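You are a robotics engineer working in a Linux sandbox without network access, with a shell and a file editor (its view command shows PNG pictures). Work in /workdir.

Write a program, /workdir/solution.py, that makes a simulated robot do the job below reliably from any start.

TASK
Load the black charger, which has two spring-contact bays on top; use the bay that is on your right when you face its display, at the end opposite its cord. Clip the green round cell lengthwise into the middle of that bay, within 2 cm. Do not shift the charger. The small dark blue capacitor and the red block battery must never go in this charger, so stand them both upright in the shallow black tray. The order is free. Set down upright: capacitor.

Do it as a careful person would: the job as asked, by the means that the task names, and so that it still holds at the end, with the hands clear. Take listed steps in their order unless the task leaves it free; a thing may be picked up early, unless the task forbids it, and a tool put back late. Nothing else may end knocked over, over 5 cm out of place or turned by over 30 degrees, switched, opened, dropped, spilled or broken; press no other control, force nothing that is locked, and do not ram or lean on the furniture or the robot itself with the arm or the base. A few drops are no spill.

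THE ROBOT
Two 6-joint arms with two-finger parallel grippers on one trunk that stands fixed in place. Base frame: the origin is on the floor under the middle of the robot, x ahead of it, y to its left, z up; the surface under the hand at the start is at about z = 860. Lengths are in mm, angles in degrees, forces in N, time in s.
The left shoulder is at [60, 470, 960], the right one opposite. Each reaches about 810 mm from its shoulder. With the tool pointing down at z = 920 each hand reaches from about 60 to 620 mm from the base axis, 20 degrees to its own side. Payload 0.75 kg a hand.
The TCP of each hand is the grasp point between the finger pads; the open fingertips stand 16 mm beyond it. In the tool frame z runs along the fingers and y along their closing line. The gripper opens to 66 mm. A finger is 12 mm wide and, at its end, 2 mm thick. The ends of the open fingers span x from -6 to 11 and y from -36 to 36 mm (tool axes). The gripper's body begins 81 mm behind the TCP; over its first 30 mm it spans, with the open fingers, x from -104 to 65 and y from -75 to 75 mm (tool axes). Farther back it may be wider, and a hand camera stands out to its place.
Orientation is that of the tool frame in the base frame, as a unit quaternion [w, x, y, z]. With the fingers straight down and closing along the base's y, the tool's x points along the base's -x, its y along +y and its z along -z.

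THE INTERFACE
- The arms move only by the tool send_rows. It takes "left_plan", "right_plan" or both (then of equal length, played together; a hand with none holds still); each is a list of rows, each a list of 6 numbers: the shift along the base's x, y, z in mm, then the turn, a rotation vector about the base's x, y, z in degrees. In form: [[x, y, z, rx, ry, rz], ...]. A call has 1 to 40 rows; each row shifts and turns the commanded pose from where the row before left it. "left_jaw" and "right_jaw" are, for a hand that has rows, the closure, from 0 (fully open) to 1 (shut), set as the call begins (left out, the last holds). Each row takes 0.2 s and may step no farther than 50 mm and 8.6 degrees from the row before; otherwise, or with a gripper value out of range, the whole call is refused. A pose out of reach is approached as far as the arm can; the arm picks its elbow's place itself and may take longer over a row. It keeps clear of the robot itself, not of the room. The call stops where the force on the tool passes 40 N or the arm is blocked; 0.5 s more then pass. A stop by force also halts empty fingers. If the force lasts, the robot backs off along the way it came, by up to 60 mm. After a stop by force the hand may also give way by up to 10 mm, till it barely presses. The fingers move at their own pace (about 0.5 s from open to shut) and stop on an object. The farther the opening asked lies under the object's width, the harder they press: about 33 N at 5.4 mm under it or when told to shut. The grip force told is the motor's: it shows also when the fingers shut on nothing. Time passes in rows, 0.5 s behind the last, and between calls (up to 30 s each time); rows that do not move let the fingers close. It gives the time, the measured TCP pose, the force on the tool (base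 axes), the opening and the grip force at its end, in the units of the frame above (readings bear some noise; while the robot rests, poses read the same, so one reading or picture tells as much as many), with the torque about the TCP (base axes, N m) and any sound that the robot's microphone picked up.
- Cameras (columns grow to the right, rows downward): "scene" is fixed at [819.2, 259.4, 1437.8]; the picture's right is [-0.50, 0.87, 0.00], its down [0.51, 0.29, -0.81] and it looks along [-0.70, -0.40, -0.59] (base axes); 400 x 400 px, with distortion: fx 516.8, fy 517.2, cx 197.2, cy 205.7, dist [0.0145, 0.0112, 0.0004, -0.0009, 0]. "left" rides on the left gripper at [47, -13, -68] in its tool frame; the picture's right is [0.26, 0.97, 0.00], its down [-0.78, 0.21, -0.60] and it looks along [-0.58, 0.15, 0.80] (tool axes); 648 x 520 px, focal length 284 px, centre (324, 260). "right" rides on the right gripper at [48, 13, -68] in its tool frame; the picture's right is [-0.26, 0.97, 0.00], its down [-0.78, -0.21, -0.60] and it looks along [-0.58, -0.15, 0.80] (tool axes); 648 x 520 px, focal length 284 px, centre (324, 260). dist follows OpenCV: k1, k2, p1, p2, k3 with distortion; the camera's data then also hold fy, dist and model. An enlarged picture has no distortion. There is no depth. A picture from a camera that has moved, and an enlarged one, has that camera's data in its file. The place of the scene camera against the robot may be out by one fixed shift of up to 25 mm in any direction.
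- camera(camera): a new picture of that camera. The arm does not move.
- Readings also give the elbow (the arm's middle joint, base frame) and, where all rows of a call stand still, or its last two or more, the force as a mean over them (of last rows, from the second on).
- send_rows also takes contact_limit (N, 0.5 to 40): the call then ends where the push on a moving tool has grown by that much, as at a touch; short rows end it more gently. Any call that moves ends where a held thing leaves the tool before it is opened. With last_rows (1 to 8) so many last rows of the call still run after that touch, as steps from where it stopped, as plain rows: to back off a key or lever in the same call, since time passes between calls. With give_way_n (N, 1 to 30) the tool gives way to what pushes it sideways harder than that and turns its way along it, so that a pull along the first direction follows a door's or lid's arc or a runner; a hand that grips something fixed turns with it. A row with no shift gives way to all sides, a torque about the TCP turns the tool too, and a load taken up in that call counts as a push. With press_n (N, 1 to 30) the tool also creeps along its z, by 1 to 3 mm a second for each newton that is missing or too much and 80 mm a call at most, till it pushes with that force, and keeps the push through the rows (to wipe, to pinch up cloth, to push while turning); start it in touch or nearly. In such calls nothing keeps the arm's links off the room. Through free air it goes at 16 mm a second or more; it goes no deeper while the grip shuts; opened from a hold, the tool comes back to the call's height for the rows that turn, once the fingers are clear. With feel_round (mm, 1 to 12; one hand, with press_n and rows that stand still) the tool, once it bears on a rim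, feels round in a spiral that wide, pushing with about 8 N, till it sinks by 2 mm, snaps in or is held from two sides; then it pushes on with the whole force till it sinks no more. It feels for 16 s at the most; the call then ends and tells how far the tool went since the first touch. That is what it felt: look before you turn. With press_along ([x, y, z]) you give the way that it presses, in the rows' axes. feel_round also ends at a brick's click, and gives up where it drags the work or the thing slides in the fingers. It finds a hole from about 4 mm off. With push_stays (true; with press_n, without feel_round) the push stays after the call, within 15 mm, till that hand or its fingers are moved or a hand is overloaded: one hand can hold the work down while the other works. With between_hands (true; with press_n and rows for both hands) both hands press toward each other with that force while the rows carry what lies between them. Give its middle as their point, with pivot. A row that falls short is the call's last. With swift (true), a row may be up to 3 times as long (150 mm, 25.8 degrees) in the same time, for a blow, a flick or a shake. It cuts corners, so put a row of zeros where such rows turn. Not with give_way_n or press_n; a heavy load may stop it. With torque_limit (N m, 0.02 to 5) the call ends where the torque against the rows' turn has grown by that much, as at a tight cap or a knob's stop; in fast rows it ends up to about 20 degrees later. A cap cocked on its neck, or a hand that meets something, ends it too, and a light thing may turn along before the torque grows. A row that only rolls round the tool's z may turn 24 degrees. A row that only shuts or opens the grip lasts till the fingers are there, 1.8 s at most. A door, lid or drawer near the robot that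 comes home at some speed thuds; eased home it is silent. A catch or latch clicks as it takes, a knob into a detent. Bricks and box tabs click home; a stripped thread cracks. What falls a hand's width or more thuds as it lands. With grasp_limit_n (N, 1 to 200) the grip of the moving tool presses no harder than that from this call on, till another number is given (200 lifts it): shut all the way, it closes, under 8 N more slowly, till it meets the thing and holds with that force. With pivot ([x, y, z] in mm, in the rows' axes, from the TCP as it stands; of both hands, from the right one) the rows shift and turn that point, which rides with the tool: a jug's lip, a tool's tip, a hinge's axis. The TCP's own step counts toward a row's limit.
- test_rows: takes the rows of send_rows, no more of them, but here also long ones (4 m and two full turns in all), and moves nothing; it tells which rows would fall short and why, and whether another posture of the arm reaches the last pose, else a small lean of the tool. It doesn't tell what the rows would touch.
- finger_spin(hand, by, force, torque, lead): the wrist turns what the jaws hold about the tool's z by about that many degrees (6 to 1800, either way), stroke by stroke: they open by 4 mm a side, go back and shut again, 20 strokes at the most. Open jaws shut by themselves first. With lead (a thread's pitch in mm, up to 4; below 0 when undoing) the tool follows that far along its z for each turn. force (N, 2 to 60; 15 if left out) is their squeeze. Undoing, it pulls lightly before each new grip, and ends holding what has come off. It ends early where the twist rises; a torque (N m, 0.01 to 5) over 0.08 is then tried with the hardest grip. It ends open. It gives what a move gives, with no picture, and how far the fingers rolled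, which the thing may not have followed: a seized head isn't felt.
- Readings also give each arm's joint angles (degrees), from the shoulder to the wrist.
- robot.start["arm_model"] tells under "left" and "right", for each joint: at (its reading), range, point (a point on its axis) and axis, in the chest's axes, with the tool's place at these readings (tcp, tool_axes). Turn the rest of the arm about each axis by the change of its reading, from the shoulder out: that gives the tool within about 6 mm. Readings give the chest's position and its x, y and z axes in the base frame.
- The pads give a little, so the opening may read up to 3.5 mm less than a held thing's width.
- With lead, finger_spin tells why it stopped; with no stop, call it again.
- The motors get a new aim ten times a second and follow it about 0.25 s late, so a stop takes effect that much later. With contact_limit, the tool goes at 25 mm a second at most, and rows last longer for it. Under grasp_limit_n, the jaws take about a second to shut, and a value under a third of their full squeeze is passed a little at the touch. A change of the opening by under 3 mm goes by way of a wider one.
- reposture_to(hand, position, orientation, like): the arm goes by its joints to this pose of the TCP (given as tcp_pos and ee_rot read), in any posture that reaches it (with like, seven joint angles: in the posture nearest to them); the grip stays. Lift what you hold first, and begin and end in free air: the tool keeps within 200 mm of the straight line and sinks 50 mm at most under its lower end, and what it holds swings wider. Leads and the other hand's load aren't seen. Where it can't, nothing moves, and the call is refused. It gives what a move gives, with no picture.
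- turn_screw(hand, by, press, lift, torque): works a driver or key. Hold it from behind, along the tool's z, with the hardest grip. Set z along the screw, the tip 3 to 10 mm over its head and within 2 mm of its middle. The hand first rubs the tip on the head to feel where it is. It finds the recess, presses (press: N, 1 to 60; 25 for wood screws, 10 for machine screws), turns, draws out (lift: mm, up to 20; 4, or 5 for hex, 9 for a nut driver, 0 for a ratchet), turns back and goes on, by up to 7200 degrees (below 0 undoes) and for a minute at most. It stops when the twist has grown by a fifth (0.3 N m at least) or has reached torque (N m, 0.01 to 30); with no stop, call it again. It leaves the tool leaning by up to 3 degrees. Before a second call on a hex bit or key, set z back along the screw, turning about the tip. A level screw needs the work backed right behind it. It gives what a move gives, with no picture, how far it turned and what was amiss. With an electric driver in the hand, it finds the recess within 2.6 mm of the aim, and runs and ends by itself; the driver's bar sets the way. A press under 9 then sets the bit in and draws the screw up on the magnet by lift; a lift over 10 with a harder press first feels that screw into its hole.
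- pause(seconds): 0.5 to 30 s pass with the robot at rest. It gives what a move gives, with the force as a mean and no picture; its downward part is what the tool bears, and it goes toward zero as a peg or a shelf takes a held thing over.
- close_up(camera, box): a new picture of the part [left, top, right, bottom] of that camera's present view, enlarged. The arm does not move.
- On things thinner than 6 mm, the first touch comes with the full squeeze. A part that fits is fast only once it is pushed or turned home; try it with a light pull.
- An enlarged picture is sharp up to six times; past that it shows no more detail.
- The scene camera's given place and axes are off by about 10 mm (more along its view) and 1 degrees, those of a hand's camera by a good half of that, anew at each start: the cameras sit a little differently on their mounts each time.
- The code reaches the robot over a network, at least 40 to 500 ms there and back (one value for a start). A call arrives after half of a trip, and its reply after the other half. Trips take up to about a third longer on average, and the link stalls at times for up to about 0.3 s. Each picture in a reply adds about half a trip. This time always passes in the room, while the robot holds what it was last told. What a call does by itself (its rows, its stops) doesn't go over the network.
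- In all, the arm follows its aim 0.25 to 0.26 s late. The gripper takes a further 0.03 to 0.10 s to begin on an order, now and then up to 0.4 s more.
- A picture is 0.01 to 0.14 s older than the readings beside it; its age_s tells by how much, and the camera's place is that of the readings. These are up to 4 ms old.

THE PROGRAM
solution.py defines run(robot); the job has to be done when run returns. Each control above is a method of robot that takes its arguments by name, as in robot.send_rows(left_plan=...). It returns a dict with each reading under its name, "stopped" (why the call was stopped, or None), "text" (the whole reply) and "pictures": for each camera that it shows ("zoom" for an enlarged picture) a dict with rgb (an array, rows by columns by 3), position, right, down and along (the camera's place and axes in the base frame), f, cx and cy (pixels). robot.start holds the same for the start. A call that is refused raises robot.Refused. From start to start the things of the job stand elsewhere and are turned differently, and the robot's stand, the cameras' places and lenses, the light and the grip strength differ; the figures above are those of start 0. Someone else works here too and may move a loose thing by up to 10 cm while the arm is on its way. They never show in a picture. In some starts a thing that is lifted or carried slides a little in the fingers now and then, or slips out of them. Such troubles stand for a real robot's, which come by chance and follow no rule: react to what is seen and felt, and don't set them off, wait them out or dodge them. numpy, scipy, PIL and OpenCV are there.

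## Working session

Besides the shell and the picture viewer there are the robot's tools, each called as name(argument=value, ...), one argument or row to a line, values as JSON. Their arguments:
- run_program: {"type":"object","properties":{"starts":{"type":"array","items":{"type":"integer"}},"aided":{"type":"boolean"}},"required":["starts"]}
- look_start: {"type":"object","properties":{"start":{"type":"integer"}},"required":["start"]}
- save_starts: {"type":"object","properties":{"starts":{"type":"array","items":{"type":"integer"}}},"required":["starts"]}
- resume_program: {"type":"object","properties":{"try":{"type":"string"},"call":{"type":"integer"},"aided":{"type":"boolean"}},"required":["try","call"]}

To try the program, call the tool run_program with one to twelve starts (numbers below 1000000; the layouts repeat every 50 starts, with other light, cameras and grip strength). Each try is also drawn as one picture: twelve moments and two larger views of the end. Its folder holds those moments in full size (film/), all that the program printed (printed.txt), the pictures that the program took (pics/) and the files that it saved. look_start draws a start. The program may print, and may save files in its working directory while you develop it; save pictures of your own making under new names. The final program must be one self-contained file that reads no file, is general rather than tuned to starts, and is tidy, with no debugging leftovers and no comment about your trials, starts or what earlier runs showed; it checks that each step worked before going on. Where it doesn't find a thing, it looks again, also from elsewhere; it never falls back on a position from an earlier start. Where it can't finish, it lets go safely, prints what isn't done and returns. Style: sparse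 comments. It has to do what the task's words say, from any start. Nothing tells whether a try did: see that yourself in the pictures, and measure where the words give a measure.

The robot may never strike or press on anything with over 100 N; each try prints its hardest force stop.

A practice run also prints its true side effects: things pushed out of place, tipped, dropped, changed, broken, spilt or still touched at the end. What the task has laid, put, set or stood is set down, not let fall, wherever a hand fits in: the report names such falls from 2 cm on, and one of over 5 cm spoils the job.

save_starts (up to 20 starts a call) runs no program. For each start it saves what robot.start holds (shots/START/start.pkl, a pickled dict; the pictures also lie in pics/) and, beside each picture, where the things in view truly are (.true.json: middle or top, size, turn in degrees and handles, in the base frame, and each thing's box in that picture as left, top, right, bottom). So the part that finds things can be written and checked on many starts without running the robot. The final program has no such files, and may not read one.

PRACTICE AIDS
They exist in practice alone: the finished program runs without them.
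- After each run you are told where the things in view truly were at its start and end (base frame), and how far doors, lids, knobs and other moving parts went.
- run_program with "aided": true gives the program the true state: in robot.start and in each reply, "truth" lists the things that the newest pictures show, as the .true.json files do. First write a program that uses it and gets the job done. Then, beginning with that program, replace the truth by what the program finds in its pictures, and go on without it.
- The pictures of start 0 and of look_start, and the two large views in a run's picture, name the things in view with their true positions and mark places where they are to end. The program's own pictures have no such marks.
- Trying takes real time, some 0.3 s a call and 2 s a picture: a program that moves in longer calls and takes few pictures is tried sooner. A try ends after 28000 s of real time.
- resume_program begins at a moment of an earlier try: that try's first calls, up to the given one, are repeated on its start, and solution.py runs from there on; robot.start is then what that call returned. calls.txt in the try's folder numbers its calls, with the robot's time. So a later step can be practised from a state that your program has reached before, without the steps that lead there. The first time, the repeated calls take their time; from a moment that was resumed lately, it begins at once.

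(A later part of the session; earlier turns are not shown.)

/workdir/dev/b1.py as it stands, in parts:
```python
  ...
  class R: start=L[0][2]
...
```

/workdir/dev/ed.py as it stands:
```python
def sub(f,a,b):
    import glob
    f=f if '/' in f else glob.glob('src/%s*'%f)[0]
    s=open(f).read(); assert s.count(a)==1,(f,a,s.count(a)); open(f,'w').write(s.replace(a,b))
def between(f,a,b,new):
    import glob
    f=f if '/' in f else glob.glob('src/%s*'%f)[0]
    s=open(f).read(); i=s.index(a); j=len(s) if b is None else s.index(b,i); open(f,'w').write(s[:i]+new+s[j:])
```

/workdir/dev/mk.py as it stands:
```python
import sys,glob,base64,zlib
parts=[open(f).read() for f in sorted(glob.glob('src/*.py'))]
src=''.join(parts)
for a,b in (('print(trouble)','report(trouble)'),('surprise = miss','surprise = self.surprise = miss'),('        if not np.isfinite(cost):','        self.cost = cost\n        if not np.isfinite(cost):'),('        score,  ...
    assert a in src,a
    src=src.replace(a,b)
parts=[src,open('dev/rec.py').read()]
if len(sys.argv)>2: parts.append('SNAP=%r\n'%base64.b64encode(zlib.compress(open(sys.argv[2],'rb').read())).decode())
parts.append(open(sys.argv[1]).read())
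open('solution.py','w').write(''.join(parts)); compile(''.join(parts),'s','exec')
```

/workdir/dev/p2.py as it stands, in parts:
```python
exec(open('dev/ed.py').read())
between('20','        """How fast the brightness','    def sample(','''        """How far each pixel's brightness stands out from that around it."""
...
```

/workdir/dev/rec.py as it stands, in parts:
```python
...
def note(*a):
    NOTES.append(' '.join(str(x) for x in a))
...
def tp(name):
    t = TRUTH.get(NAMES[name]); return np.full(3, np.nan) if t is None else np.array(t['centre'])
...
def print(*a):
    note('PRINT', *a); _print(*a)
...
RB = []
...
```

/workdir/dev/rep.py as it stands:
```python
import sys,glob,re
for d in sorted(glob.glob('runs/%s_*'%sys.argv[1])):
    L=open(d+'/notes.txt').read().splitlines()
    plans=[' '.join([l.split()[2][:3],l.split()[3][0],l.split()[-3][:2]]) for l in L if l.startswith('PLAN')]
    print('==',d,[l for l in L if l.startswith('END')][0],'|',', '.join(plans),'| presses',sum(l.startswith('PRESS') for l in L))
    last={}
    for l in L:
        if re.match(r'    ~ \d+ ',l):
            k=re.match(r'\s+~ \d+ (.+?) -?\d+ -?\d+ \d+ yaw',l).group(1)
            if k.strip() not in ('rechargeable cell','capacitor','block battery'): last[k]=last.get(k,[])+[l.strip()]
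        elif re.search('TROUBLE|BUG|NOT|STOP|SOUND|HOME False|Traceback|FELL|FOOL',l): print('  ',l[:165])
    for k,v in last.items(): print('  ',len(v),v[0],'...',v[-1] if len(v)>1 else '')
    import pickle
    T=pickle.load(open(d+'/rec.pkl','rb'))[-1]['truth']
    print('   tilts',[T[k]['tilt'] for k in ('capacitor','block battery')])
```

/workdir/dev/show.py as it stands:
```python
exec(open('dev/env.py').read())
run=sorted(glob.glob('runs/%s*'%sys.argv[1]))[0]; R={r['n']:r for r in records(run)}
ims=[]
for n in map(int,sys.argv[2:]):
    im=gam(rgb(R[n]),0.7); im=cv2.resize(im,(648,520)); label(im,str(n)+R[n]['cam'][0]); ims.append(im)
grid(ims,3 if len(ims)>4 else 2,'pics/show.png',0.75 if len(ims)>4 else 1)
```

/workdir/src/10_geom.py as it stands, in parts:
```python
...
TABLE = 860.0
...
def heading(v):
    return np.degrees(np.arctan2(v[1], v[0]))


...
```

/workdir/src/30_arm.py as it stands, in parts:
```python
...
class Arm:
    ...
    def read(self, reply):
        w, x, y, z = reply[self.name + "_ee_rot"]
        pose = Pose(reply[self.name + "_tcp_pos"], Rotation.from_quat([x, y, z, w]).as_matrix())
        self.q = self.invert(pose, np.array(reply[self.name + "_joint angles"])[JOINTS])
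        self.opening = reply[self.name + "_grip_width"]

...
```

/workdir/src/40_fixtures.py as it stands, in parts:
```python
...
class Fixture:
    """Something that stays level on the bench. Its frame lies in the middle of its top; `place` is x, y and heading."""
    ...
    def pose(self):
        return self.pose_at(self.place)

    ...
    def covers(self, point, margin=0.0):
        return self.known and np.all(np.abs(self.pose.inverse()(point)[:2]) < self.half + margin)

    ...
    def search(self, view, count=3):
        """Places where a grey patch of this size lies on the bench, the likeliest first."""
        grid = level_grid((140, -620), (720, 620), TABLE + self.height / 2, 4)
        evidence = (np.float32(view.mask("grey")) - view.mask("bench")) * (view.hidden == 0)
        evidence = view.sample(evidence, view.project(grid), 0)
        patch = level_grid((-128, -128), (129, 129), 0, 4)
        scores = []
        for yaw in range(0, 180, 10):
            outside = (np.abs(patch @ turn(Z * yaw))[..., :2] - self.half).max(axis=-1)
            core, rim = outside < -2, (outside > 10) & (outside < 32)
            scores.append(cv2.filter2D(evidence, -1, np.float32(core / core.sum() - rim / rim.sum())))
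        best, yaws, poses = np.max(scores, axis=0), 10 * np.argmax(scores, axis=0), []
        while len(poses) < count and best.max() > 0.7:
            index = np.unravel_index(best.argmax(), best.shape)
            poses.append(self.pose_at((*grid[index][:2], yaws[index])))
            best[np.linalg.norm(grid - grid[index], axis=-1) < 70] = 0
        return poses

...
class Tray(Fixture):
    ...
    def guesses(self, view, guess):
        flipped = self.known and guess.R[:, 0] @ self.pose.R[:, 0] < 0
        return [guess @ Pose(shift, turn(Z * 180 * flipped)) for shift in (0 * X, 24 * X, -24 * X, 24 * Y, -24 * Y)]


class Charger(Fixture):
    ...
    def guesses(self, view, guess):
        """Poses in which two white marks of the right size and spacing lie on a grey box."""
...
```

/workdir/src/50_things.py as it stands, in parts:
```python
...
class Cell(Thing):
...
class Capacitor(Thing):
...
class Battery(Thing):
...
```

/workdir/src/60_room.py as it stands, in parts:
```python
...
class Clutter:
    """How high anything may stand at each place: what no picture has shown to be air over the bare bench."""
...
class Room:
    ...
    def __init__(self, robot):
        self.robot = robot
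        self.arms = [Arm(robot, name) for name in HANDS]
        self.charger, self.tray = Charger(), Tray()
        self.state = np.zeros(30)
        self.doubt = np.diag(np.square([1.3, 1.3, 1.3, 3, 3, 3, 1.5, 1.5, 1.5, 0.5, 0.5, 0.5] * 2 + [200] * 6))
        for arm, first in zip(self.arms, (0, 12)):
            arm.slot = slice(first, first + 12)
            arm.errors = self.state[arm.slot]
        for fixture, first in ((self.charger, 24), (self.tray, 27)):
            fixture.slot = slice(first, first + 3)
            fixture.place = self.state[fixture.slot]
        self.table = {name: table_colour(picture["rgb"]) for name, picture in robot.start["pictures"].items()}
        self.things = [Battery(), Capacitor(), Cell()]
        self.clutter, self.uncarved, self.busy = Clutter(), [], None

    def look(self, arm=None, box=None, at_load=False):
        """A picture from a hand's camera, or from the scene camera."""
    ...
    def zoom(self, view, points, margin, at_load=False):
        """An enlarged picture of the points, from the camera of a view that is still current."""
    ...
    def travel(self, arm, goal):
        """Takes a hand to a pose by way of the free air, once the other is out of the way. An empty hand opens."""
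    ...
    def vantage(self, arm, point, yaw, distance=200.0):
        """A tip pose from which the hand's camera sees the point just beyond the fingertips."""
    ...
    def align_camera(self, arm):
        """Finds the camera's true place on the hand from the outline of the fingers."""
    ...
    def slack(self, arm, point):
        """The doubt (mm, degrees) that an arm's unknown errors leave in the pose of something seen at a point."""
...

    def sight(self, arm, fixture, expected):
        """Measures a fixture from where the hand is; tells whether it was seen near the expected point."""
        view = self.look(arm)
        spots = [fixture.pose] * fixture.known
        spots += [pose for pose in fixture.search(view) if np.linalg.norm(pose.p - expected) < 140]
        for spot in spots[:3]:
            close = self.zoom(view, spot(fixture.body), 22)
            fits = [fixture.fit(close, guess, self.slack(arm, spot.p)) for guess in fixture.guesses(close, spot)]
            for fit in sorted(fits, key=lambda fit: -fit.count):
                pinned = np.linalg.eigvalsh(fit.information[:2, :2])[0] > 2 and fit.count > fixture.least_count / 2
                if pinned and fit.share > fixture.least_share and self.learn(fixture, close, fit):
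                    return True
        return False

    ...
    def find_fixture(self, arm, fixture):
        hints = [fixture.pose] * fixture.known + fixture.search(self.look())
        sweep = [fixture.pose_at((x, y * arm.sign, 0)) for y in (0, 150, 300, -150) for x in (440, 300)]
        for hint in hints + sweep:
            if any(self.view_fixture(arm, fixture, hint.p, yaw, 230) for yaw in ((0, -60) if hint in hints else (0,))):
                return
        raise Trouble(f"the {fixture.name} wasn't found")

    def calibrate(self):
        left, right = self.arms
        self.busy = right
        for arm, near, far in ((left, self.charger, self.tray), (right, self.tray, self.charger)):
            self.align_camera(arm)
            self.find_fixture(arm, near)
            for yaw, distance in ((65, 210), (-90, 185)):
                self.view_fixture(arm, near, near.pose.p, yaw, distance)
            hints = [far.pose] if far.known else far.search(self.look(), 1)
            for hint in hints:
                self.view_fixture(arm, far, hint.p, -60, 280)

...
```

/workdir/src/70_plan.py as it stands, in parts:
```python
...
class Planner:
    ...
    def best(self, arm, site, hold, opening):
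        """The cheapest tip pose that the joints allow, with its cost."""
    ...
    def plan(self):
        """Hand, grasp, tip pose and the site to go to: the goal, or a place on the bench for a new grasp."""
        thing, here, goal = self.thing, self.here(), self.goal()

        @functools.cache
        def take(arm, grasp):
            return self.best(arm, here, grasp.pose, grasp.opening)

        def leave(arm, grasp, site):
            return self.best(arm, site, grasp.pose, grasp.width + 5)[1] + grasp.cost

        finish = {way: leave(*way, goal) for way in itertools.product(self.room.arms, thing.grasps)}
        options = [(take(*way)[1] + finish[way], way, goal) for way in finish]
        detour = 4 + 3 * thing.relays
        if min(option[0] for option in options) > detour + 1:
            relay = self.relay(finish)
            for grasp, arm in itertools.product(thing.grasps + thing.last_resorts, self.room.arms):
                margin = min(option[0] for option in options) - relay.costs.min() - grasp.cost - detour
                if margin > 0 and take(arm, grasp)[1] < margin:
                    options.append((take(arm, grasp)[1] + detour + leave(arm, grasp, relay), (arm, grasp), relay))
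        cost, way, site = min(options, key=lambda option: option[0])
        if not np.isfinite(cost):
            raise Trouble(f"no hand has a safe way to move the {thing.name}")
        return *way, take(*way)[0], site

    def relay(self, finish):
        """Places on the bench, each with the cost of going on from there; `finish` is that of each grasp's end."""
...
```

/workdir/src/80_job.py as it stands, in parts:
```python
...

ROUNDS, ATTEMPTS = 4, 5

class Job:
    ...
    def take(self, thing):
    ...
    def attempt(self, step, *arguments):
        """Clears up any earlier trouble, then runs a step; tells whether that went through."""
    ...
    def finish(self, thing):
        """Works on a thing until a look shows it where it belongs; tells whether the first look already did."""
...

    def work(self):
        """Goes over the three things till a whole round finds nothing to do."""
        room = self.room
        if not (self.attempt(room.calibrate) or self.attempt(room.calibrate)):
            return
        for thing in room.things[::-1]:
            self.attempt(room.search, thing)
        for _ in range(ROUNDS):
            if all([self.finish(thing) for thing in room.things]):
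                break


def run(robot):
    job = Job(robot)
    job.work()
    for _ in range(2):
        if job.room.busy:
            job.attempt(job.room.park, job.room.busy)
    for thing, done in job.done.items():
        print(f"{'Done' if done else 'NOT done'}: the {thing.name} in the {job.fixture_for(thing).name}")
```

```bash
cd /workdir && ls runs/*/rec.pkl | wc -l; du -sh runs; ls shots | wc -l; ls shots | head -100 | tr '\n' ' '; python3 dev/rep.py 034 | cut -c1-220 | head -80
```

```text
116
230M	runs
40
0 1 10 11 12 13 14 15 16 17 18 19 2 20 21 22 23 24 25 26 27 28 29 3 30 31 32 33 34 35 36 37 38 39 4 5 6 7 8 9 == runs/034_start20003 END 287 362.3 | bat l be, bat r tr, cap r tr, cel r ba | presses 3
     STOP 197 stopped in row 1 (right hand): the held thing left the tool; the commanded pose is now the measured one
   HOME False [498.5  17.9 911.9] rise 4.9
     STOP 257 stopped in row 2 (right hand): the held thing left the tool; the commanded pose is now the measured one
   tilts [0, 0]
== runs/034_start21009 END 277 341.6 | bat l be, bat r tr, cap l be, cap r tr, cel l ba | presses 1
   1 ~ 223 CHARGER 480 1 883 yaw 1.0 tilt 0 ... 
   tilts [0, 0]
== runs/034_start22014 END 1806 2980.5 | bat l tr, cel l ba, cel l be, cel l ba, cap l tr, cap r tr, cap r tr, cap r tr, cap r tr, cap r tr, cap r tr, cap r tr, cap r tr, cap r tr, cap r tr, cap r tr, cap r tr, cap r tr,
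   PRINT TROUBLE 170 no hand has a safe way to move the capacitor
   PRINT TROUBLE 173 no hand has a safe way to move the capacitor
   PRINT TROUBLE 176 no hand has a safe way to move the capacitor
   PRINT TROUBLE 179 no hand has a safe way to move the capacitor
   PRINT TROUBLE 182 no hand has a safe way to move the capacitor
   PRINT TROUBLE 187 no hand has a safe way to move the cell
   PRINT TROUBLE 205 the fingers closed to 0 mm on the cell
   PRINT TROUBLE 211 no hand has a safe way to move the cell
   PRINT TROUBLE 282 no hand has a safe way to move the battery
   PRINT TROUBLE 289 no hand has a safe way to move the battery
   PRINT TROUBLE 296 no hand has a safe way to move the battery
   PRINT TROUBLE 303 no hand has a safe way to move the battery
   PRINT TROUBLE 310 no hand has a safe way to move the battery
   PRINT TROUBLE 367 the left hand can't set the capacitor down as it holds it
   PRINT TROUBLE 473 the capacitor never showed twice in the same place
   PRINT TROUBLE 574 the capacitor never showed twice in the same place
   PRINT TROUBLE 676 the capacitor never showed twice in the same place
   PRINT TROUBLE 769 the capacitor never showed twice in the same place
   PRINT TROUBLE 808 no hand has a safe way to move the battery
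   PRINT TROUBLE 815 no hand has a safe way to move the battery
   PRINT TROUBLE 818 no hand has a safe way to move the battery
   PRINT TROUBLE 821 no hand has a safe way to move the battery
   PRINT TROUBLE 824 no hand has a safe way to move the battery
   PRINT TROUBLE 924 the capacitor never showed twice in the same place
   PRINT TROUBLE 1017 the capacitor never showed twice in the same place
   PRINT TROUBLE 1114 the capacitor never showed twice in the same place
   PRINT TROUBLE 1202 the capacitor never showed twice in the same place
   PRINT TROUBLE 1285 the capacitor never showed twice in the same place
   PRINT TROUBLE 1295 no hand has a safe way to move the battery
   PRINT TROUBLE 1298 no hand has a safe way to move the battery
   PRINT TROUBLE 1301 no hand has a safe way to move the battery
   PRINT TROUBLE 1304 no hand has a safe way to move the battery
   PRINT TROUBLE 1307 no hand has a safe way to move the battery
   PRINT TROUBLE 1408 the capacitor never showed twice in the same place
   PRINT TROUBLE 1509 the capacitor never showed twice in the same place
   PRINT TROUBLE 1608 the capacitor never showed twice in the same place
   PRINT TROUBLE 1702 the capacitor never showed twice in the same place
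   PRINT TROUBLE 1797 the capacitor never showed twice in the same place
   PRINT NOT done: the battery in the tray
   PRINT NOT done: the capacitor in the tray
   4 ~ 100 CHARGER 428 50 883 yaw 0.0 tilt 0 ... ~ 791 CHARGER 429 51 883 yaw 0.0 tilt 0
   tilts [0, 0]
== runs/034_start23034 END 225 315.9 | bat l tr, cap l be, cap r tr, cel l ba | presses 1
   tilts [0, 0]
== runs/034_start24033 END 263 349.1 | bat l be, bat r tr, cap r tr, cel r be, cel l ba | presses 1
   1 ~ 211 CHARGER 480 51 883 yaw 1.0 tilt 0 ... 
   tilts [0, 0]
== runs/034_start25011 END 221 305.6 | bat l be, bat r tr, cap r tr, cel r ba | presses 1
   tilts [0, 0]
== runs/034_start26038 END 215 296.7 | bat r tr, cap r tr, cel l ba | presses 1
   1 ~ 167 CHARGER 480 1 883 yaw 0.0 tilt 0 ... 
   tilts [0, 0]
== runs/034_start27039 END 285 416.7 | bat l be, bat l be, bat r tr, cap r tr, cel l ba | presses 1
     STOP 76 stopped in row 31 (left hand): the held thing left the tool; the commanded pose is now the measured one
   PRINT TROUBLE 76 the left hand was stopped: stopped in row 31 (left hand): the held thing left the tool; the commanded pose is 
   tilts [0, 0]
== runs/034_start28012 END 295 457.5 | bat l be, bat r tr, cap l be, cap r tr, cel r ba | presses 2
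   5 ~ 222 CHARGER 427 0 883 yaw 0.0 tilt 0 ... ~ 269 CHARGER 426 0 883 yaw -1.0 tilt 0
   tilts [0, 0]
== runs/034_start29018 END 238 382.3 | bat l be, bat r tr, cap r tr, cel l ba | presses 1
   tilts [0, 0]
```

```bash
cd /workdir && cat > dev/e15.py <<'EOF'

def _work(self):
    self.attempt(self.room.calibrate)
    room = self.room
    for f in (room.charger, room.tray): note('FIX', f.name, f.known, f.place, 'err', f.pose.p[:2] - tp(f.name)[:2])
    room.busy = None
Job.work = _work
_search = Fixture.search
def search(self, view, count=3):
    r = _search(self, view, count); note('search', RB[0].n, self.name, *[np.r_[p.p[:2], heading(p.R[:, 0])] for p in r]); return r
Fixture.search = search
_fit = Fixture.fit
def fit(self, view, guess, slack):
    r = _fit(self, view, guess, slack); note('   fit', RB[0].n, self.name, 'share %.2f' % r.share, r.count, r.pose.p); return r
Fixture.fit = fit
EOF
python3 dev/mk.py dev/e15.py
grep -h "^learn" runs/0[23]*/notes.txt | awk '$4=="tray"' | python3 -c "
import sys,re,numpy as np
sh=[];
for l in sys.stdin:
    w=l.split(); sh.append((float(w[5]),int(w[6]),'True' in l))
sh=np.array(sh); print(len(sh)); print(np.percentile(sh[sh[:,2]>0,0],[0,1,2,5,10,25,50])); print(np.percentile(sh[sh[:,2]>0,1],[0,1,2,5,10,25,50,90]))"
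for f in runs/0[23]*/notes.txt; do grep "^learn" $f | awk '$4=="tray"' | head -1 | awk -v f=$f '{print $6,$7,$2,$3,f}'; done | sort -n | head -20
```

```text
909
[0.72 0.73 0.74 0.79 0.84 0.93 1.  ]
[ 27.   37.9  40.   48.   58.5  76.   90.5 108. ]
0.72 101 19 left runs/029_start34/notes.txt
0.72 78 31 right runs/034_start22014/notes.txt
0.72 94 19 left runs/030_start11029/notes.txt
0.72 94 19 left runs/032_start208/notes.txt
0.73 95 19 left runs/025_start9/notes.txt
0.73 95 19 left runs/032_start206/notes.txt
0.73 95 19 left runs/033_start206/notes.txt
0.76 99 19 left runs/032_start201/notes.txt
0.77 100 19 left runs/028_start27/notes.txt
0.77 100 19 left runs/033_start201/notes.txt
0.78 102 19 left runs/034_start25011/notes.txt
0.79 85 19 left runs/032_start216/notes.txt
0.80 86 19 left runs/023_start15/notes.txt
0.81 105 19 left runs/028_start29/notes.txt
0.81 105 19 left runs/029_start36/notes.txt
0.81 105 19 left runs/030_start1003/notes.txt
0.81 87 19 left runs/033_start216/notes.txt
0.81 88 19 left runs/020_start9/notes.txt
0.82 106 19 left runs/023_start9/notes.txt
0.82 106 19 left runs/029_start38/notes.txt
```

run_program(
  starts=[22014],
  aided=true,
)

```text
start 22014: the program ran to its end; ended at 62 s after 43 calls; force stops 0; side effects: none; picture: runs/035_start22014/film.png
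truly, at the start (base frame, mm): rechargeable cell middle [364.0, 63.0, 867.0], turned 0.0 degrees; right charger bay top [448.0, 50.0, 896.0], turned 0.0 degrees; capacitor middle [243.0, 108.0, 875.0], turned -45.0 degrees; antistatic tray top [380.0, -200.0, 863.0], turned 0.0 degrees; block battery middle [257.0, 210.0, 884.0], turned 106.0 degrees; cell charger cord middle [451.0, 202.0, 878.0]; cell charger middle [430.0, 50.0, 883.0], turned 0.0 degrees; antistatic tray middle [380.0, -200.0, 871.0], turned 0.0 degrees; cell charger plug middle [440.0, 300.0, 881.0], turned 0.0 degrees; antistatic brush middle [490.0, 220.0, 868.0], turned 0.0 degrees; cleaning cloth middle [318.0, 368.0, 861.0]; blue audio board middle [535.0, 282.0, 865.0], turned -98.0 degrees; supply lead plug middle [538.0, 0.0, 863.0], turned -90.0 degrees; supply lead middle [616.0, 99.0, 863.0]; lab beaker middle [525.0, 440.0, 907.0], turned -90.0 degrees; four-port controller board middle [576.0, -324.0, 882.0], turned -90.0 degrees
truly, at the end (base frame, mm): rechargeable cell middle [364.0, 63.0, 867.0], turned 0.0 degrees; right charger bay top [448.0, 50.0, 896.0], turned 0.0 degrees; capacitor middle [243.0, 108.0, 875.0], turned -45.0 degrees; antistatic tray top [380.0, -200.0, 863.0], turned 0.0 degrees; block battery middle [257.0, 210.0, 884.0], turned 106.0 degrees; left contact spring middle [413.0, 25.0, 903.0], slid to -0.0 (shut 0.0, open 3.0); right contact spring middle [448.0, 25.0, 903.0], slid to -0.0 (shut 0.0, open 3.0); cleaning cloth middle [318.0, 368.0, 861.0]; cell charger middle [430.0, 50.0, 883.0], turned 0.0 degrees; antistatic tray middle [380.0, -200.0, 871.0], turned 0.0 degrees; cell charger plug middle [440.0, 300.0, 881.0], turned 0.0 degrees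; supply lead plug middle [538.0, 0.0, 863.0], turned -90.0 degrees; cell charger cord middle [451.0, 202.0, 878.0]; lab beaker middle [525.0, 440.0, 907.0], turned -90.0 degrees; antistatic brush middle [490.0, 220.0, 868.0], turned 0.0 degrees; jug of flux cleaner middle [505.0, 550.0, 923.0], turned 0.0 degrees
truly, parts that move: disc hub turns from 0 (shut) to 360 (open) degrees: -0 at the start, -0 to -0 on the way, -0 at the end; ultrasonic bath power switch turns from -12 (shut) to 12 (open) degrees: -12 at the start, -12 to -12 on the way, -12 at the end; voltage dial turns from 0 (shut) to 240 (open) degrees: 0 at the start, 0 to 0 on the way, 0 at the end; left contact spring slides from 0 (shut) to 3 (open) mm: -0 at the start, -0 to -0 on the way, -0 at the end; right contact spring slides from 0 (shut) to 3 (open) mm: -0 at the start, -0 to -0 on the way, -0 at the end; fan push switch slides from 0 (shut) to 3 (open) mm: -0 at the start, -0 to -0 on the way, -0 at the end
NOT done: the battery in the tray
NOT done: the capacitor in the tray
NOT done: the cell in the charger
```

```bash
cd /workdir && cat runs/035_start22014/notes.txt | cut -c1-170; python3 dev/show.py 035_start22014 16 19 25 28 31 34
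```

```text
grip 4 24.1 0.1 [239.  399.9 957.8] y0 p0 r0
search 6 charger [428.  72.  90.] [ 320. -164.    0.] [ 484. -560.   70.]
search 8 charger [432.  60.   0.] [624. -48.  90.] [716. 108.  40.]
   fit 9 charger share 0.93 154 [425.8  57.2 901.4]
   fit 9 charger share 0.49 81 [426.1  48.5 901.6]
   fit 9 charger share 0.47 67 [417.3  56.2 913.6]
   fit 9 charger share 0.93 154 [425.8  57.2 901.4]
learn 9 left charger share 0.93 154 miss [425.8  57.2  -1.1   0.1   2.8   2.5] surprise 1.0 True [442.6  56.    2.4]
search 11 charger [452.  56.   0.] [512. 532.   0.] [652. -56.  90.]
   fit 12 charger share 0.99 141 [442.1  54.3 901.7]
   fit 12 charger share 0.99 141 [442.1  54.3 901.7]
   fit 12 charger share 0.99 141 [442.1  54.3 901.7]
   fit 12 charger share 0.99 141 [442.1  54.3 901.7]
   fit 12 charger share 0.99 141 [442.1  54.3 901.7]
learn 12 left charger share 0.99 141 miss [-0.5 -1.7 -0.8 -0.2  0.4 -0.2] surprise 1.8 True [441.6  51.7   0.1]
search 14 charger [440.  48.   0.] [ 364. -188.  170.] [ 516. -516.    0.]
   fit 15 charger share 0.99 143 [441.4  51.6 902.1]
   fit 15 charger share 0.52 75 [441.5  42.6 902.7]
   fit 15 charger share 0.99 143 [441.4  51.6 902.1]
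   fit 15 charger share 0.99 143 [441.4  51.6 902.1]
   fit 15 charger share 0.99 143 [441.4  51.6 902.1]
learn 15 left charger share 0.99 143 miss [-0.2 -0.  -0.4 -0.1 -0.1  0.1] surprise 0.4 True [441.   52.1  -0.1]
search 16 tray [428.  68. 130.]
search 18 tray [444.  48. 120.] [ 552. -544.    0.] [ 544. -116.   90.]
   fit 19 tray share 0.10 13 [440.6  48.1 881.9]
   fit 19 tray share 0.10 10 [430.8  71.4 882.3]
   fit 19 tray share 0.10 13 [453.8  27.1 882.9]
   fit 19 tray share 0.06 8 [430.7  32.7 880.1]
   fit 19 tray share 0.08 10 [462.8  54.3 880.2]
grip 23 23.8 0.0 [ 240.2 -400.   959.3] y0 p0 r0
search 25 tray [428.  64.  10.] [ 364. -176.    0.] [536. -72.  10.]
search 27 tray [440.  64.  10.] [620. -92.   0.] [716. -96.   0.]
   fit 28 tray share 0.37 48 [430.4  59.1 889.2]
   fit 28 tray share 0.57 62 [462.2  59.1 882.9]
   fit 28 tray share 0.60 56 [412.6  59.5 887.9]
   fit 28 tray share 0.28 37 [441.7  89.8 868.4]
   fit 28 tray share 0.11 14 [459.4  55.3 866.3]
search 30 tray [444.  80.  80.] [716. 404.   0.] [552. 612.  70.]
   fit 31 tray share 0.24 26 [443.8  82.9 880.4]
   fit 31 tray share 0.32 35 [445.9  94.6 875.7]
   fit 31 tray share 0.71 77 [452.3  74.1 852.4]
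   fit 31 tray share 0.39 51 [419.9  75.4 903. ]
   fit 31 tray share 0.13 21 [480.9  83.4 868.6]
search 33 tray [ 380. -196.    0.] [ 452. -196.    0.]
   fit 34 tray share 1.00 108 [ 381.1 -194.9  881.5]
   fit 34 tray share 1.00 108 [ 381.1 -194.9  881.5]
   fit 34 tray share 0.54 54 [ 356.1 -193.8  881.8]
   fit 34 tray share 0.31 34 [ 382.1 -172.1  881.6]
   fit 34 tray share 0.39 42 [ 380.5 -208.1  880.9]
learn 34 right tray share 1.00 108 miss [ 381.1 -194.9   -0.5   -0.6   -0.1   -2.6] surprise 0.0 True [ 380.4 -192.2   -2.6]
search 36 tray [ 376. -196.    0.] [ 140. -256.    0.] [ 144. -328.   10.]
   fit 37 tray share 1.00 108 [ 381.4 -192.3  881.9]
   fit 37 tray share 0.64 63 [ 406.4 -193.4  883.4]
   fit 37 tray share 0.56 60 [ 365.7 -191.7  881.5]
   fit 37 tray share 0.37 34 [ 383.2 -168.3  882.2]
   fit 37 tray share 1.00 108 [ 381.4 -192.3  881.9]
learn 37 right tray share 1.00 108 miss [ 1.1 -0.1 -0.1  0.1 -1.6  0.2] surprise 1.5 True [ 377.1 -192.4   -2.1]
search 39 tray [452.  92.  80.] [716. 444.  90.] [556. 616.  70.]
   fit 40 tray share 1.00 105 [ 378.5 -193.4  882.2]
   fit 40 tray share 0.63 66 [ 401.7 -194.3  883. ]
   fit 40 tray share 0.57 56 [ 361.5 -192.7  882.6]
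   fit 40 tray share 0.30 30 [ 379.9 -168.6  882.7]
   fit 40 tray share 0.43 35 [ 378.1 -216.4  882. ]
learn 40 right tray share 1.00 105 miss [ 1.5 -1.   0.2  1.1 -1.  -0.1] surprise 1.6 True [ 376.4 -196.3   -2.3]
search 42 charger [432.  64.   0.] [500. -88.   0.] [556. 616.   0.]
   fit 43 charger share 0.92 153 [424.8  52.7 903.5]
   fit 43 charger share 0.92 153 [424.8  52.7 903.5]
   fit 43 charger share 0.92 153 [424.8  52.7 903.5]
   fit 43 charger share 0.92 153 [424.8  52.7 903.5]
   fit 43 charger share 0.92 153 [424.8  52.7 903.5]
learn 43 right charger share 0.92 153 miss [-16.2   0.6   1.    1.    0.7  -1.9] surprise 2.2 True [433.1  45.6  -1.5]
FIX charger True [433.1  45.6  -1.5] err [ 3.1 -4.4]
FIX tray True [ 381.2 -202.4   -1.4] err [ 1.2 -2.4]
PRINT NOT done: the battery in the tray
PRINT NOT done: the capacitor in the tray
PRINT NOT done: the cell in the charger
END 43 61.2
```

View /workdir/pics/show.png

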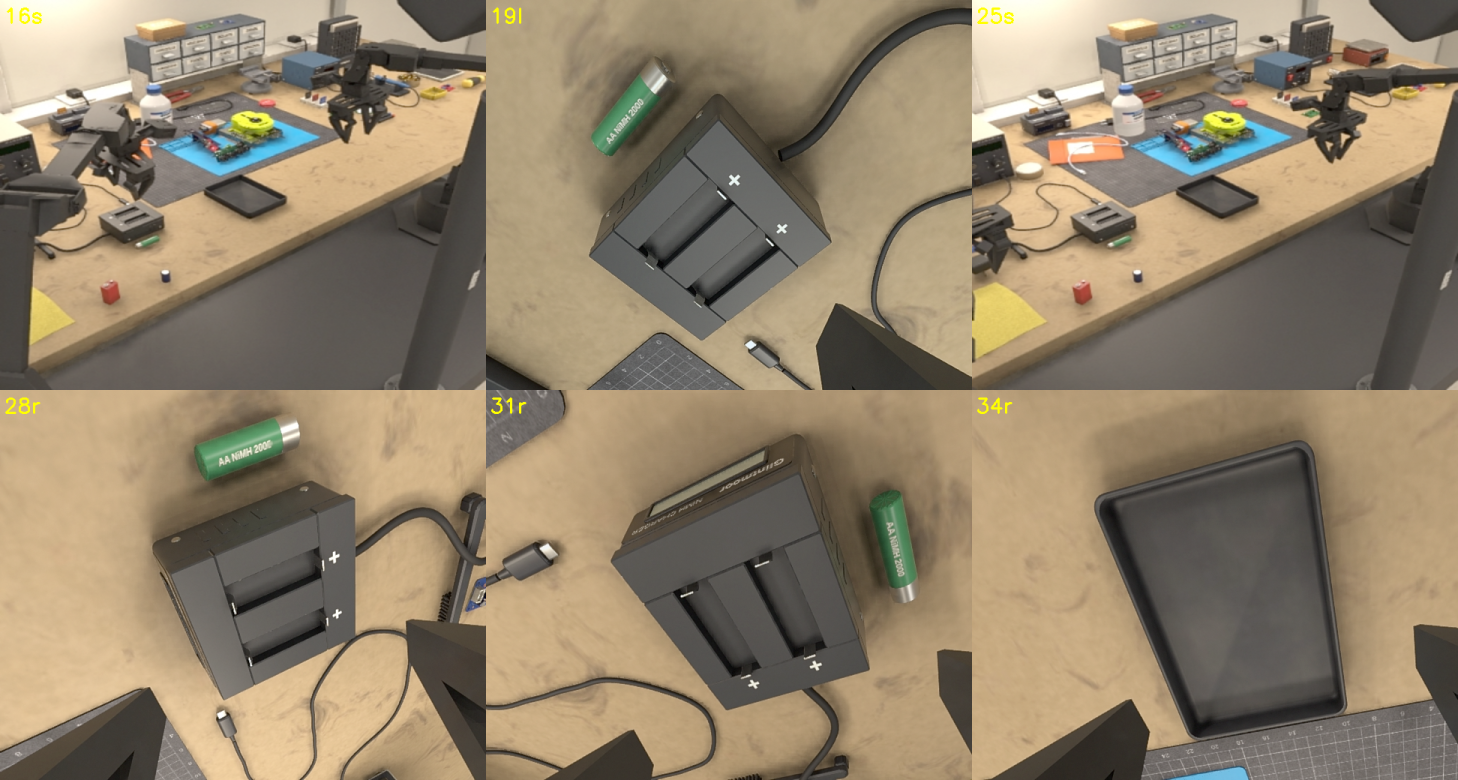

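```bash
cd /workdir && cp -r src dev/src_v8 && python3 - <<'EOF'
exec(open('dev/ed.py').read())
sub('40','''    def search(self, view, count=3):
''','''    def search(self, view):
''')
sub('40','while len(poses) < count and best.max() > 0.7:','while len(poses) < 4 and best.max() > 0.7:')
sub('60','''        self.state = np.zeros(30)
        self.doubt = np.diag(np.square([1.3, 1.3, 1.3, 3, 3, 3, 1.5, 1.5, 1.5, 0.5, 0.5, 0.5] * 2 + [200] * 6))
''','''        self.state = np.zeros(30)
''')
sub('60','''        self.things = [Battery(), Capacitor(), Cell()]
        self.clutter, self.uncarved, self.busy = Clutter(), [], None
''','''        self.things, self.busy = [Battery(), Capacitor(), Cell()], None
        self.forget()

    def forget(self):
        """Drops all that was measured."""
        self.state[:], self.clutter, self.uncarved = 0, Clutter(), []
        self.doubt = np.diag(np.square([1.3, 1.3, 1.3, 3, 3, 3, 1.5, 1.5, 1.5, 0.5, 0.5, 0.5] * 2 + [200] * 6))
        self.charger.known = self.tray.known = False
        for thing in self.things:
            thing.pose, thing.approaches = None, []
''')
sub('60','''    def sight(self, arm, fixture, expected):
''','''    def candidates(self, fixture, view):
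        """Where a fixture may be in a view. The other one looks much like it, so its place is left out."""
        other = self.tray if fixture is self.charger else self.charger
        return [pose for pose in fixture.search(view) if not other.covers(pose.p, 35)][:3]

    def sight(self, arm, fixture, expected):
''')
sub('60','for pose in fixture.search(view) if np.linalg.norm(pose.p - expected) < 140]','for pose in self.candidates(fixture, view) if np.linalg.norm(pose.p - expected) < 140]')
sub('60','[fixture.pose] * fixture.known + fixture.search(self.look())','[fixture.pose] * fixture.known + self.candidates(fixture, self.look())')
sub('60','else far.search(self.look(), 1)','else self.candidates(far, self.look())[:1]')
sub('60','''        left, right = self.arms
        self.busy = right
''','''        left, right = self.arms
        self.forget()
        self.busy = right
''')
sub('70','''                margin = min(option[0] for option in options) - relay.costs.min() - grasp.cost - detour
                if margin > 0 and take(arm, grasp)[1] < margin:
''','''                cheapest, least = min(option[0] for option in options), detour + grasp.cost + relay.costs.min()
                if least < cheapest and least + take(arm, grasp)[1] < cheapest:
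''')
between('80','    def work(self):','\n\ndef run(robot):','''    def survey(self):
        self.room.calibrate()
        for thing in self.room.things[::-1]:
            self.attempt(self.room.search, thing)

    def work(self):
        """Goes over the three things till a whole round finds nothing to do; a failed round starts from scratch."""
        for _ in range(ROUNDS):
            surveyed = all(self.done.values()) or self.attempt(self.survey)
            if surveyed and all([self.finish(thing) for thing in self.room.things]):
                break
''')
sub('80','ROUNDS, ATTEMPTS = 4, 5','ROUNDS, ATTEMPTS = 5, 5')
EOF
cat dev/ed.py; tail -32 src/80_job.py; grep -n "candidates" src/*.py; awk 'length>120' src/*.py
```

```text
def sub(f,a,b):
    import glob
    f=f if '/' in f else glob.glob('src/%s*'%f)[0]
    s=open(f).read(); assert s.count(a)==1,(f,a,s.count(a)); open(f,'w').write(s.replace(a,b))
def between(f,a,b,new):
    import glob
    f=f if '/' in f else glob.glob('src/%s*'%f)[0]
    s=open(f).read(); i=s.index(a); j=len(s) if b is None else s.index(b,i); open(f,'w').write(s[:i]+new+s[j:])
    def finish(self, thing):
        """Works on a thing until a look shows it where it belongs; tells whether the first look already did."""
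        for count in range(ATTEMPTS + 1):
            if not self.attempt(self.check, thing):
                break
            if self.done[thing]:
                return count == 0
            if count < ATTEMPTS:
                self.attempt(self.advance, thing)
        return False

    def survey(self):
        self.room.calibrate()
        for thing in self.room.things[::-1]:
            self.attempt(self.room.search, thing)

    def work(self):
        """Goes over the three things till a whole round finds nothing to do; a failed round starts from scratch."""
        for _ in range(ROUNDS):
            surveyed = all(self.done.values()) or self.attempt(self.survey)
            if surveyed and all([self.finish(thing) for thing in self.room.things]):
                break


def run(robot):
    job = Job(robot)
    job.work()
    for _ in range(2):
        if job.room.busy:
            job.attempt(job.room.park, job.room.busy)
    for thing, done in job.done.items():
        print(f"{'Done' if done else 'NOT done'}: the {thing.name} in the {job.fixture_for(thing).name}")
src/60_room.py:190:    def candidates(self, fixture, view):
src/60_room.py:199:        spots += [pose for pose in self.candidates(fixture, view) if np.linalg.norm(pose.p - expected) < 140]
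src/60_room.py:217:        hints = [fixture.pose] * fixture.known + self.candidates(fixture, self.look())
src/60_room.py:233:            hints = [far.pose] if far.known else self.candidates(far, self.look())[:1]
```

```bash
cd /workdir && cat > dev/e16.py <<'EOF'

def _work(self):
    room = self.room; left, right = room.arms; room.busy = right
    room.align_camera(left); room.find_fixture(left, room.charger); room.align_camera(right)
    note('scene', *[np.r_[p.p[:2], heading(p.R[:, 0])] for p in room.candidates(room.tray, room.look())], 'true', tp('tray'))
    for x, y in ((440, -380), (440, -220), (500, -80), (300, -300), (300, -100), (480, 200), (450, 380), (300, 380)):
        point = np.array([x, y, TABLE + 22.]); arm = right if y < 0 else left
        for yaw in (0, -60):
            pose = room.vantage(arm, point, yaw * arm.sign, 230)
            if pose is None: continue
            room.travel(arm, pose); view = room.look(arm)
            for spot in room.candidates(room.tray, view):
                if np.linalg.norm(spot.p - point) > 140: continue
                close = room.zoom(view, spot(room.tray.body), 22)
                fits = [room.tray.fit(close, g, room.slack(right, spot.p) if arm is right else np.array([20, 20, 15, 4, 4, 4.])) for g in room.tray.guesses(close, spot)]
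                f = max(fits, key=lambda f: f.share * (f.count > 45))
                note('cand', room.robot.n, x, y, yaw, spot.p[:2], 'TRUE' if np.linalg.norm(f.pose.p - tp('tray')) < 40 else 'decoy', 'share %.2f' % f.share, f.count, f.pose.p)
    room.busy = None
Job.work = _work
EOF
python3 dev/mk.py dev/e16.py
```

```text
(no output)
```

run_program(
  starts=[1,2,7],
  aided=true,
)

```text
start 1: the program ran to its end; ended at 86 s after 55 calls; force stops 0; side effects: none; picture: runs/036_start1/film.png
truly, at the start (base frame, mm): rechargeable cell middle [330.0, -137.0, 867.0], turned 0.0 degrees; right charger bay top [498.0, 50.0, 896.0], turned 0.0 degrees; capacitor middle [420.0, 139.0, 875.0], turned -126.0 degrees; antistatic tray top [430.0, -200.0, 863.0], turned 0.0 degrees; block battery middle [390.0, 232.0, 884.0], turned -89.0 degrees; antistatic tray middle [430.0, -200.0, 871.0], turned 0.0 degrees; cell charger middle [480.0, 50.0, 883.0], turned 0.0 degrees; cell charger cord middle [501.0, 202.0, 878.0]; supply lead plug middle [588.0, 0.0, 863.0], turned -90.0 degrees; cell charger plug middle [490.0, 300.0, 881.0], turned 0.0 degrees; cleaning cloth middle [368.0, 368.0, 861.0]; antistatic brush middle [540.0, 220.0, 868.0], turned 0.0 degrees; four-port controller board middle [626.0, -324.0, 882.0], turned -90.0 degrees; fan push switch middle [680.0, -291.0, 903.0], slid to -0.0 (shut 0.0, open 3.0); blue audio board middle [585.0, 282.0, 865.0], turned -98.0 degrees; printed fan bracket middle [700.0, -301.0, 890.0], turned -94.0 degrees
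truly, at the end (base frame, mm): rechargeable cell middle [330.0, -137.0, 867.0], turned 0.0 degrees; right charger bay top [498.0, 50.0, 896.0], turned 0.0 degrees; capacitor middle [420.0, 139.0, 875.0], turned -126.0 degrees; antistatic tray top [430.0, -200.0, 863.0], turned 0.0 degrees; block battery middle [390.0, 232.0, 884.0], turned -89.0 degrees; cleaning cloth middle [368.0, 368.0, 861.0]; cell charger plug middle [490.0, 300.0, 881.0], turned 0.0 degrees; antistatic tray middle [430.0, -200.0, 871.0], turned 0.0 degrees; cell charger cord middle [501.0, 202.0, 878.0]; lab beaker middle [575.0, 440.0, 907.0], turned -90.0 degrees; antistatic brush middle [540.0, 220.0, 868.0], turned 0.0 degrees; jug of flux cleaner middle [555.0, 550.0, 923.0], turned 0.0 degrees; blue audio board middle [585.0, 282.0, 865.0], turned -98.0 degrees; four-port controller board middle [626.0, -324.0, 882.0], turned -90.0 degrees; ultrasonic bath power switch middle [667.0, 374.0, 891.0], turned to -12.0 degrees (shut -12.0, open 12.0); cell charger middle [480.0, 50.0, 883.0], turned 0.0 degrees
truly, parts that move: fan push switch slides from 0 (shut) to 3 (open) mm: -0 at the start, -0 to -0 on the way, -0 at the end; ultrasonic bath power switch turns from -12 (shut) to 12 (open) degrees: -12 at the start, -12 to -12 on the way, -12 at the end; voltage dial turns from 0 (shut) to 240 (open) degrees: 0 at the start, 0 to 0 on the way, 0 at the end; left contact spring slides from 0 (shut) to 3 (open) mm: -0 at the start, -0 to -0 on the way, -0 at the end; right contact spring slides from 0 (shut) to 3 (open) mm: -0 at the start, -0 to -0 on the way, -0 at the end; disc hub turns from 0 (shut) to 360 (open) degrees: -0 at the start, -0 to -0 on the way, -0 at the end; fan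 rotor turns from 0 (shut) to 360 (open) degrees: 0 at the start, 0 to 0 on the way, 0 at the end; reset lever turns from 0 (shut) to 22 (open) degrees: -0 at the start, -0 to -0 on the way, -0 at the end
NOT done: the battery in the tray
NOT done: the capacitor in the tray
NOT done: the cell in the charger

start 2: the program ran to its end; ended at 78 s after 60 calls; force stops 0; side effects: none; picture: runs/036_start2/film.png
truly, at the start (base frame, mm): rechargeable cell middle [272.0, -95.0, 867.0], turned 0.0 degrees; right charger bay top [448.0, 50.0, 896.0], turned 0.0 degrees; capacitor middle [343.0, 130.0, 875.0], turned -89.0 degrees; antistatic tray top [380.0, -200.0, 863.0], turned 0.0 degrees; block battery middle [295.0, 262.0, 884.0], turned -139.0 degrees; cell charger middle [430.0, 50.0, 883.0], turned 0.0 degrees; antistatic tray middle [380.0, -200.0, 871.0], turned 0.0 degrees; cell charger cord middle [451.0, 202.0, 878.0]; cell charger plug middle [440.0, 300.0, 881.0], turned 0.0 degrees; antistatic brush middle [490.0, 220.0, 868.0], turned 0.0 degrees; supply lead plug middle [538.0, 0.0, 863.0], turned -90.0 degrees; cleaning cloth middle [318.0, 368.0, 861.0]; blue audio board middle [535.0, 282.0, 865.0], turned -98.0 degrees; supply lead middle [616.0, 99.0, 863.0]; four-port controller board middle [576.0, -324.0, 882.0], turned -90.0 degrees; fan push switch middle [630.0, -291.0, 903.0], slid to -0.0 (shut 0.0, open 3.0)
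truly, at the end (base frame, mm): rechargeable cell middle [272.0, -95.0, 867.0], turned 0.0 degrees; right charger bay top [448.0, 50.0, 896.0], turned 0.0 degrees; capacitor middle [343.0, 130.0, 875.0], turned -89.0 degrees; antistatic tray top [380.0, -200.0, 863.0], turned 0.0 degrees; block battery middle [295.0, 262.0, 884.0], turned -139.0 degrees; cleaning cloth middle [318.0, 368.0, 861.0]; cell charger plug middle [440.0, 300.0, 881.0], turned 0.0 degrees; lab beaker middle [525.0, 440.0, 907.0], turned -90.0 degrees; cell charger cord middle [451.0, 202.0, 878.0]; antistatic tray middle [380.0, -200.0, 871.0], turned 0.0 degrees; antistatic brush middle [490.0, 220.0, 868.0], turned 0.0 degrees; jug of flux cleaner middle [505.0, 550.0, 923.0], turned 0.0 degrees; blue audio board middle [535.0, 282.0, 865.0], turned -98.0 degrees; four-port controller board middle [576.0, -324.0, 882.0], turned -90.0 degrees; card loader board middle [590.0, -463.0, 882.0], turned -88.0 degrees; cell charger middle [430.0, 50.0, 883.0], turned 0.0 degrees
truly, parts that move: fan push switch slides from 0 (shut) to 3 (open) mm: -0 at the start, -0 to -0 on the way, -0 at the end; ultrasonic bath power switch turns from -12 (shut) to 12 (open) degrees: -12 at the start, -12 to -12 on the way, -12 at the end; voltage dial turns from 0 (shut) to 240 (open) degrees: 0 at the start, 0 to 0 on the way, 0 at the end; left contact spring slides from 0 (shut) to 3 (open) mm: -0 at the start, -0 to -0 on the way, -0 at the end; right contact spring slides from 0 (shut) to 3 (open) mm: -0 at the start, -0 to -0 on the way, -0 at the end; disc hub turns from 0 (shut) to 360 (open) degrees: -0 at the start, -0 to -0 on the way, -0 at the end; lens sled slides from 0 (shut) to 11 (open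) mm: 0 at the start, 0 to 0 on the way, 0 at the end; fan rotor turns from 0 (shut) to 360 (open) degrees: 0 at the start, 0 to 0 on the way, 0 at the end
NOT done: the battery in the tray
NOT done: the capacitor in the tray
NOT done: the cell in the charger

start 7: the program ran to its end; ended at 88 s after 57 calls; force stops 0; side effects: none; picture: runs/036_start7/film.png
truly, at the start (base frame, mm): rechargeable cell middle [371.0, 0.0, 867.0], turned 0.0 degrees; right charger bay top [448.0, 100.0, 896.0], turned 0.0 degrees; capacitor middle [365.0, 222.0, 875.0], turned 58.0 degrees; antistatic tray top [380.0, -150.0, 863.0], turned 0.0 degrees; block battery middle [311.0, 251.0, 884.0], turned 145.0 degrees; antistatic tray middle [380.0, -150.0, 871.0], turned 0.0 degrees; left contact spring middle [413.0, 75.0, 903.0], slid to -0.0 (shut 0.0, open 3.0); cell charger middle [430.0, 100.0, 883.0], turned 0.0 degrees; cell charger cord middle [451.0, 252.0, 878.0]; cell charger plug middle [440.0, 350.0, 881.0], turned 0.0 degrees; antistatic brush middle [490.0, 270.0, 868.0], turned 0.0 degrees; cleaning cloth middle [318.0, 418.0, 861.0]; supply lead plug middle [538.0, 50.0, 863.0], turned -90.0 degrees; blue audio board middle [535.0, 332.0, 865.0], turned -98.0 degrees; four-port controller board middle [576.0, -274.0, 882.0], turned -90.0 degrees; fan push switch middle [630.0, -241.0, 903.0], slid to -0.0 (shut 0.0, open 3.0)
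truly, at the end (base frame, mm): rechargeable cell middle [371.0, 0.0, 867.0], turned 0.0 degrees; right charger bay top [448.0, 100.0, 896.0], turned 0.0 degrees; capacitor middle [365.0, 222.0, 875.0], turned 58.0 degrees; antistatic tray top [380.0, -150.0, 863.0], turned 0.0 degrees; block battery middle [311.0, 251.0, 884.0], turned 145.0 degrees; cleaning cloth middle [318.0, 418.0, 861.0]; cell charger plug middle [440.0, 350.0, 881.0], turned 0.0 degrees; cell charger cord middle [451.0, 252.0, 878.0]; antistatic brush middle [490.0, 270.0, 868.0], turned 0.0 degrees; lab beaker middle [525.0, 490.0, 907.0], turned -90.0 degrees; blue audio board middle [535.0, 332.0, 865.0], turned -98.0 degrees; antistatic tray middle [380.0, -150.0, 871.0], turned 0.0 degrees; jug of flux cleaner middle [505.0, 600.0, 923.0], turned 0.0 degrees; cell charger middle [430.0, 100.0, 883.0], turned 0.0 degrees; left contact spring middle [413.0, 75.0, 903.0], slid to -0.0 (shut 0.0, open 3.0); four-port controller board middle [576.0, -274.0, 882.0], turned -90.0 degrees
truly, parts that move: left contact spring slides from 0 (shut) to 3 (open) mm: -0 at the start, -0 to -0 on the way, -0 at the end; fan push switch slides from 0 (shut) to 3 (open) mm: -0 at the start, -0 to -0 on the way, -0 at the end; right contact spring slides from 0 (shut) to 3 (open) mm: -0 at the start, -0 to -0 on the way, -0 at the end; disc hub turns from 0 (shut) to 360 (open) degrees: -0 at the start, -0 to -0 on the way, -0 at the end; lens sled slides from 0 (shut) to 11 (open) mm: 0 at the start, 0 to 0 on the way, 0 at the end; fan rotor turns from 0 (shut) to 360 (open) degrees: 0 at the start, 0 to 0 on the way, 0 at the end; reset lever turns from 0 (shut) to 22 (open) degrees: -0 at the start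, -0 to -0 on the way, -0 at the end; voltage dial turns from 0 (shut) to 240 (open) degrees: 0 at the start, 0 to 0 on the way, 0 at the end
NOT done: the battery in the tray
NOT done: the capacitor in the tray
NOT done: the cell in the charger
```

```bash
cd /workdir && for r in runs/036*; do echo $r; grep -E "^(cand|scene)" $r/notes.txt | cut -c1-130; done
```

```text
runs/036_start1
scene [ 452. -212.    0.] [ 620. -116.   90.] [216. 364.  90.] true [ 430. -200.  871.]
cand 22 440 -220 0 [ 440. -196.] TRUE share 1.00 94 [ 430.4 -195.8  881.7]
cand 23 440 -220 0 [ 512. -188.] decoy share 0.20 26 [ 511.5 -199.1  882.5]
cand 24 440 -220 0 [ 368. -196.] TRUE share 0.65 46 [ 392.1 -193.8  881.4]
cand 27 440 -220 -60 [ 424. -192.] TRUE share 1.00 108 [ 431.9 -196.5  882.3]
cand 30 500 -80 0 [596. -96.] decoy share 0.53 56 [ 582.4 -102.5  898.7]
cand 31 500 -80 0 [ 468. -196.] TRUE share 1.00 58 [ 420.5 -188.6  885.4]
cand 34 500 -80 -60 [ 576. -128.] decoy share 0.52 56 [ 578.7 -115.7  867.9]
runs/036_start2
scene [ 380. -184.    0.] [ 140. -304.    0.] [140. 352.   0.] true [ 380. -200.  871.]
cand 22 440 -220 0 [ 428. -204.] TRUE share 0.81 65 [ 404.6 -202.9  882.3]
cand 23 440 -220 0 [ 356. -204.] TRUE share 1.00 66 [ 378.1 -202.6  882.3]
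cand 26 440 -220 -60 [ 368. -200.] TRUE share 1.00 85 [ 379.  -203.   882.1]
cand 29 500 -80 0 [ 548. -104.] decoy share 0.50 52 [ 553.5 -110.1  903.2]
cand 30 500 -80 0 [ 620. -104.] decoy share 0.51 55 [ 599.3 -109.4  887.2]
cand 33 500 -80 -60 [ 540. -104.] decoy share 0.50 65 [538.7 -80.3 887.6]
cand 34 500 -80 -60 [ 612. -104.] decoy share 0.56 54 [608.2 -82.1 887.8]
cand 37 300 -300 0 [ 372. -208.] TRUE share 0.77 80 [ 374.4 -207.   884.9]
cand 40 300 -300 -60 [ 388. -204.] TRUE share 0.67 94 [ 374.5 -212.   885.8]
cand 43 300 -100 0 [ 372. -204.] TRUE share 0.76 84 [ 370.8 -198.8  890.1]
cand 46 300 -100 -60 [ 388. -204.] TRUE share 1.00 92 [ 374.1 -205.1  884.6]
cand 56 450 380 -60 [476. 260.] decoy share 0.39 31 [482.5 256.6 879.4]
runs/036_start7
scene [ 368. -156.    0.] [ 140. -268.    0.] [140. 428.  90.] true [ 380. -150.  871.]
cand 18 440 -380 0 [ 516. -480.] decoy share 0.48 59 [ 511.  -469.5  882.8]
cand 23 440 -220 0 [ 440. -148.] decoy share 0.36 31 [ 441.8 -143.6  887.4]
cand 26 440 -220 -60 [ 364. -140.] TRUE share 0.84 82 [ 372.3 -147.7  887.9]
cand 29 500 -80 0 [528. -72.] decoy share 0.52 56 [528.6 -82.1 906.1]
cand 30 500 -80 0 [612. -40.] decoy share 0.48 49 [609.  -50.1 874.7]
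cand 33 500 -80 -60 [544. -44.] decoy share 0.54 58 [532.2 -70.2 893.7]
cand 34 500 -80 -60 [616. -44.] decoy share 0.49 50 [591.2 -75.8 899. ]
cand 41 300 -100 0 [ 372. -144.] TRUE share 0.80 97 [ 365.3 -142.9  881. ]
cand 44 300 -100 -60 [ 380. -144.] TRUE share 1.00 106 [ 367.2 -143.3  878.8]
```

```bash
cd /workdir && python3 dev/show.py 036_start2 22 23 37 40 43 46
```

```text
(no output)
```

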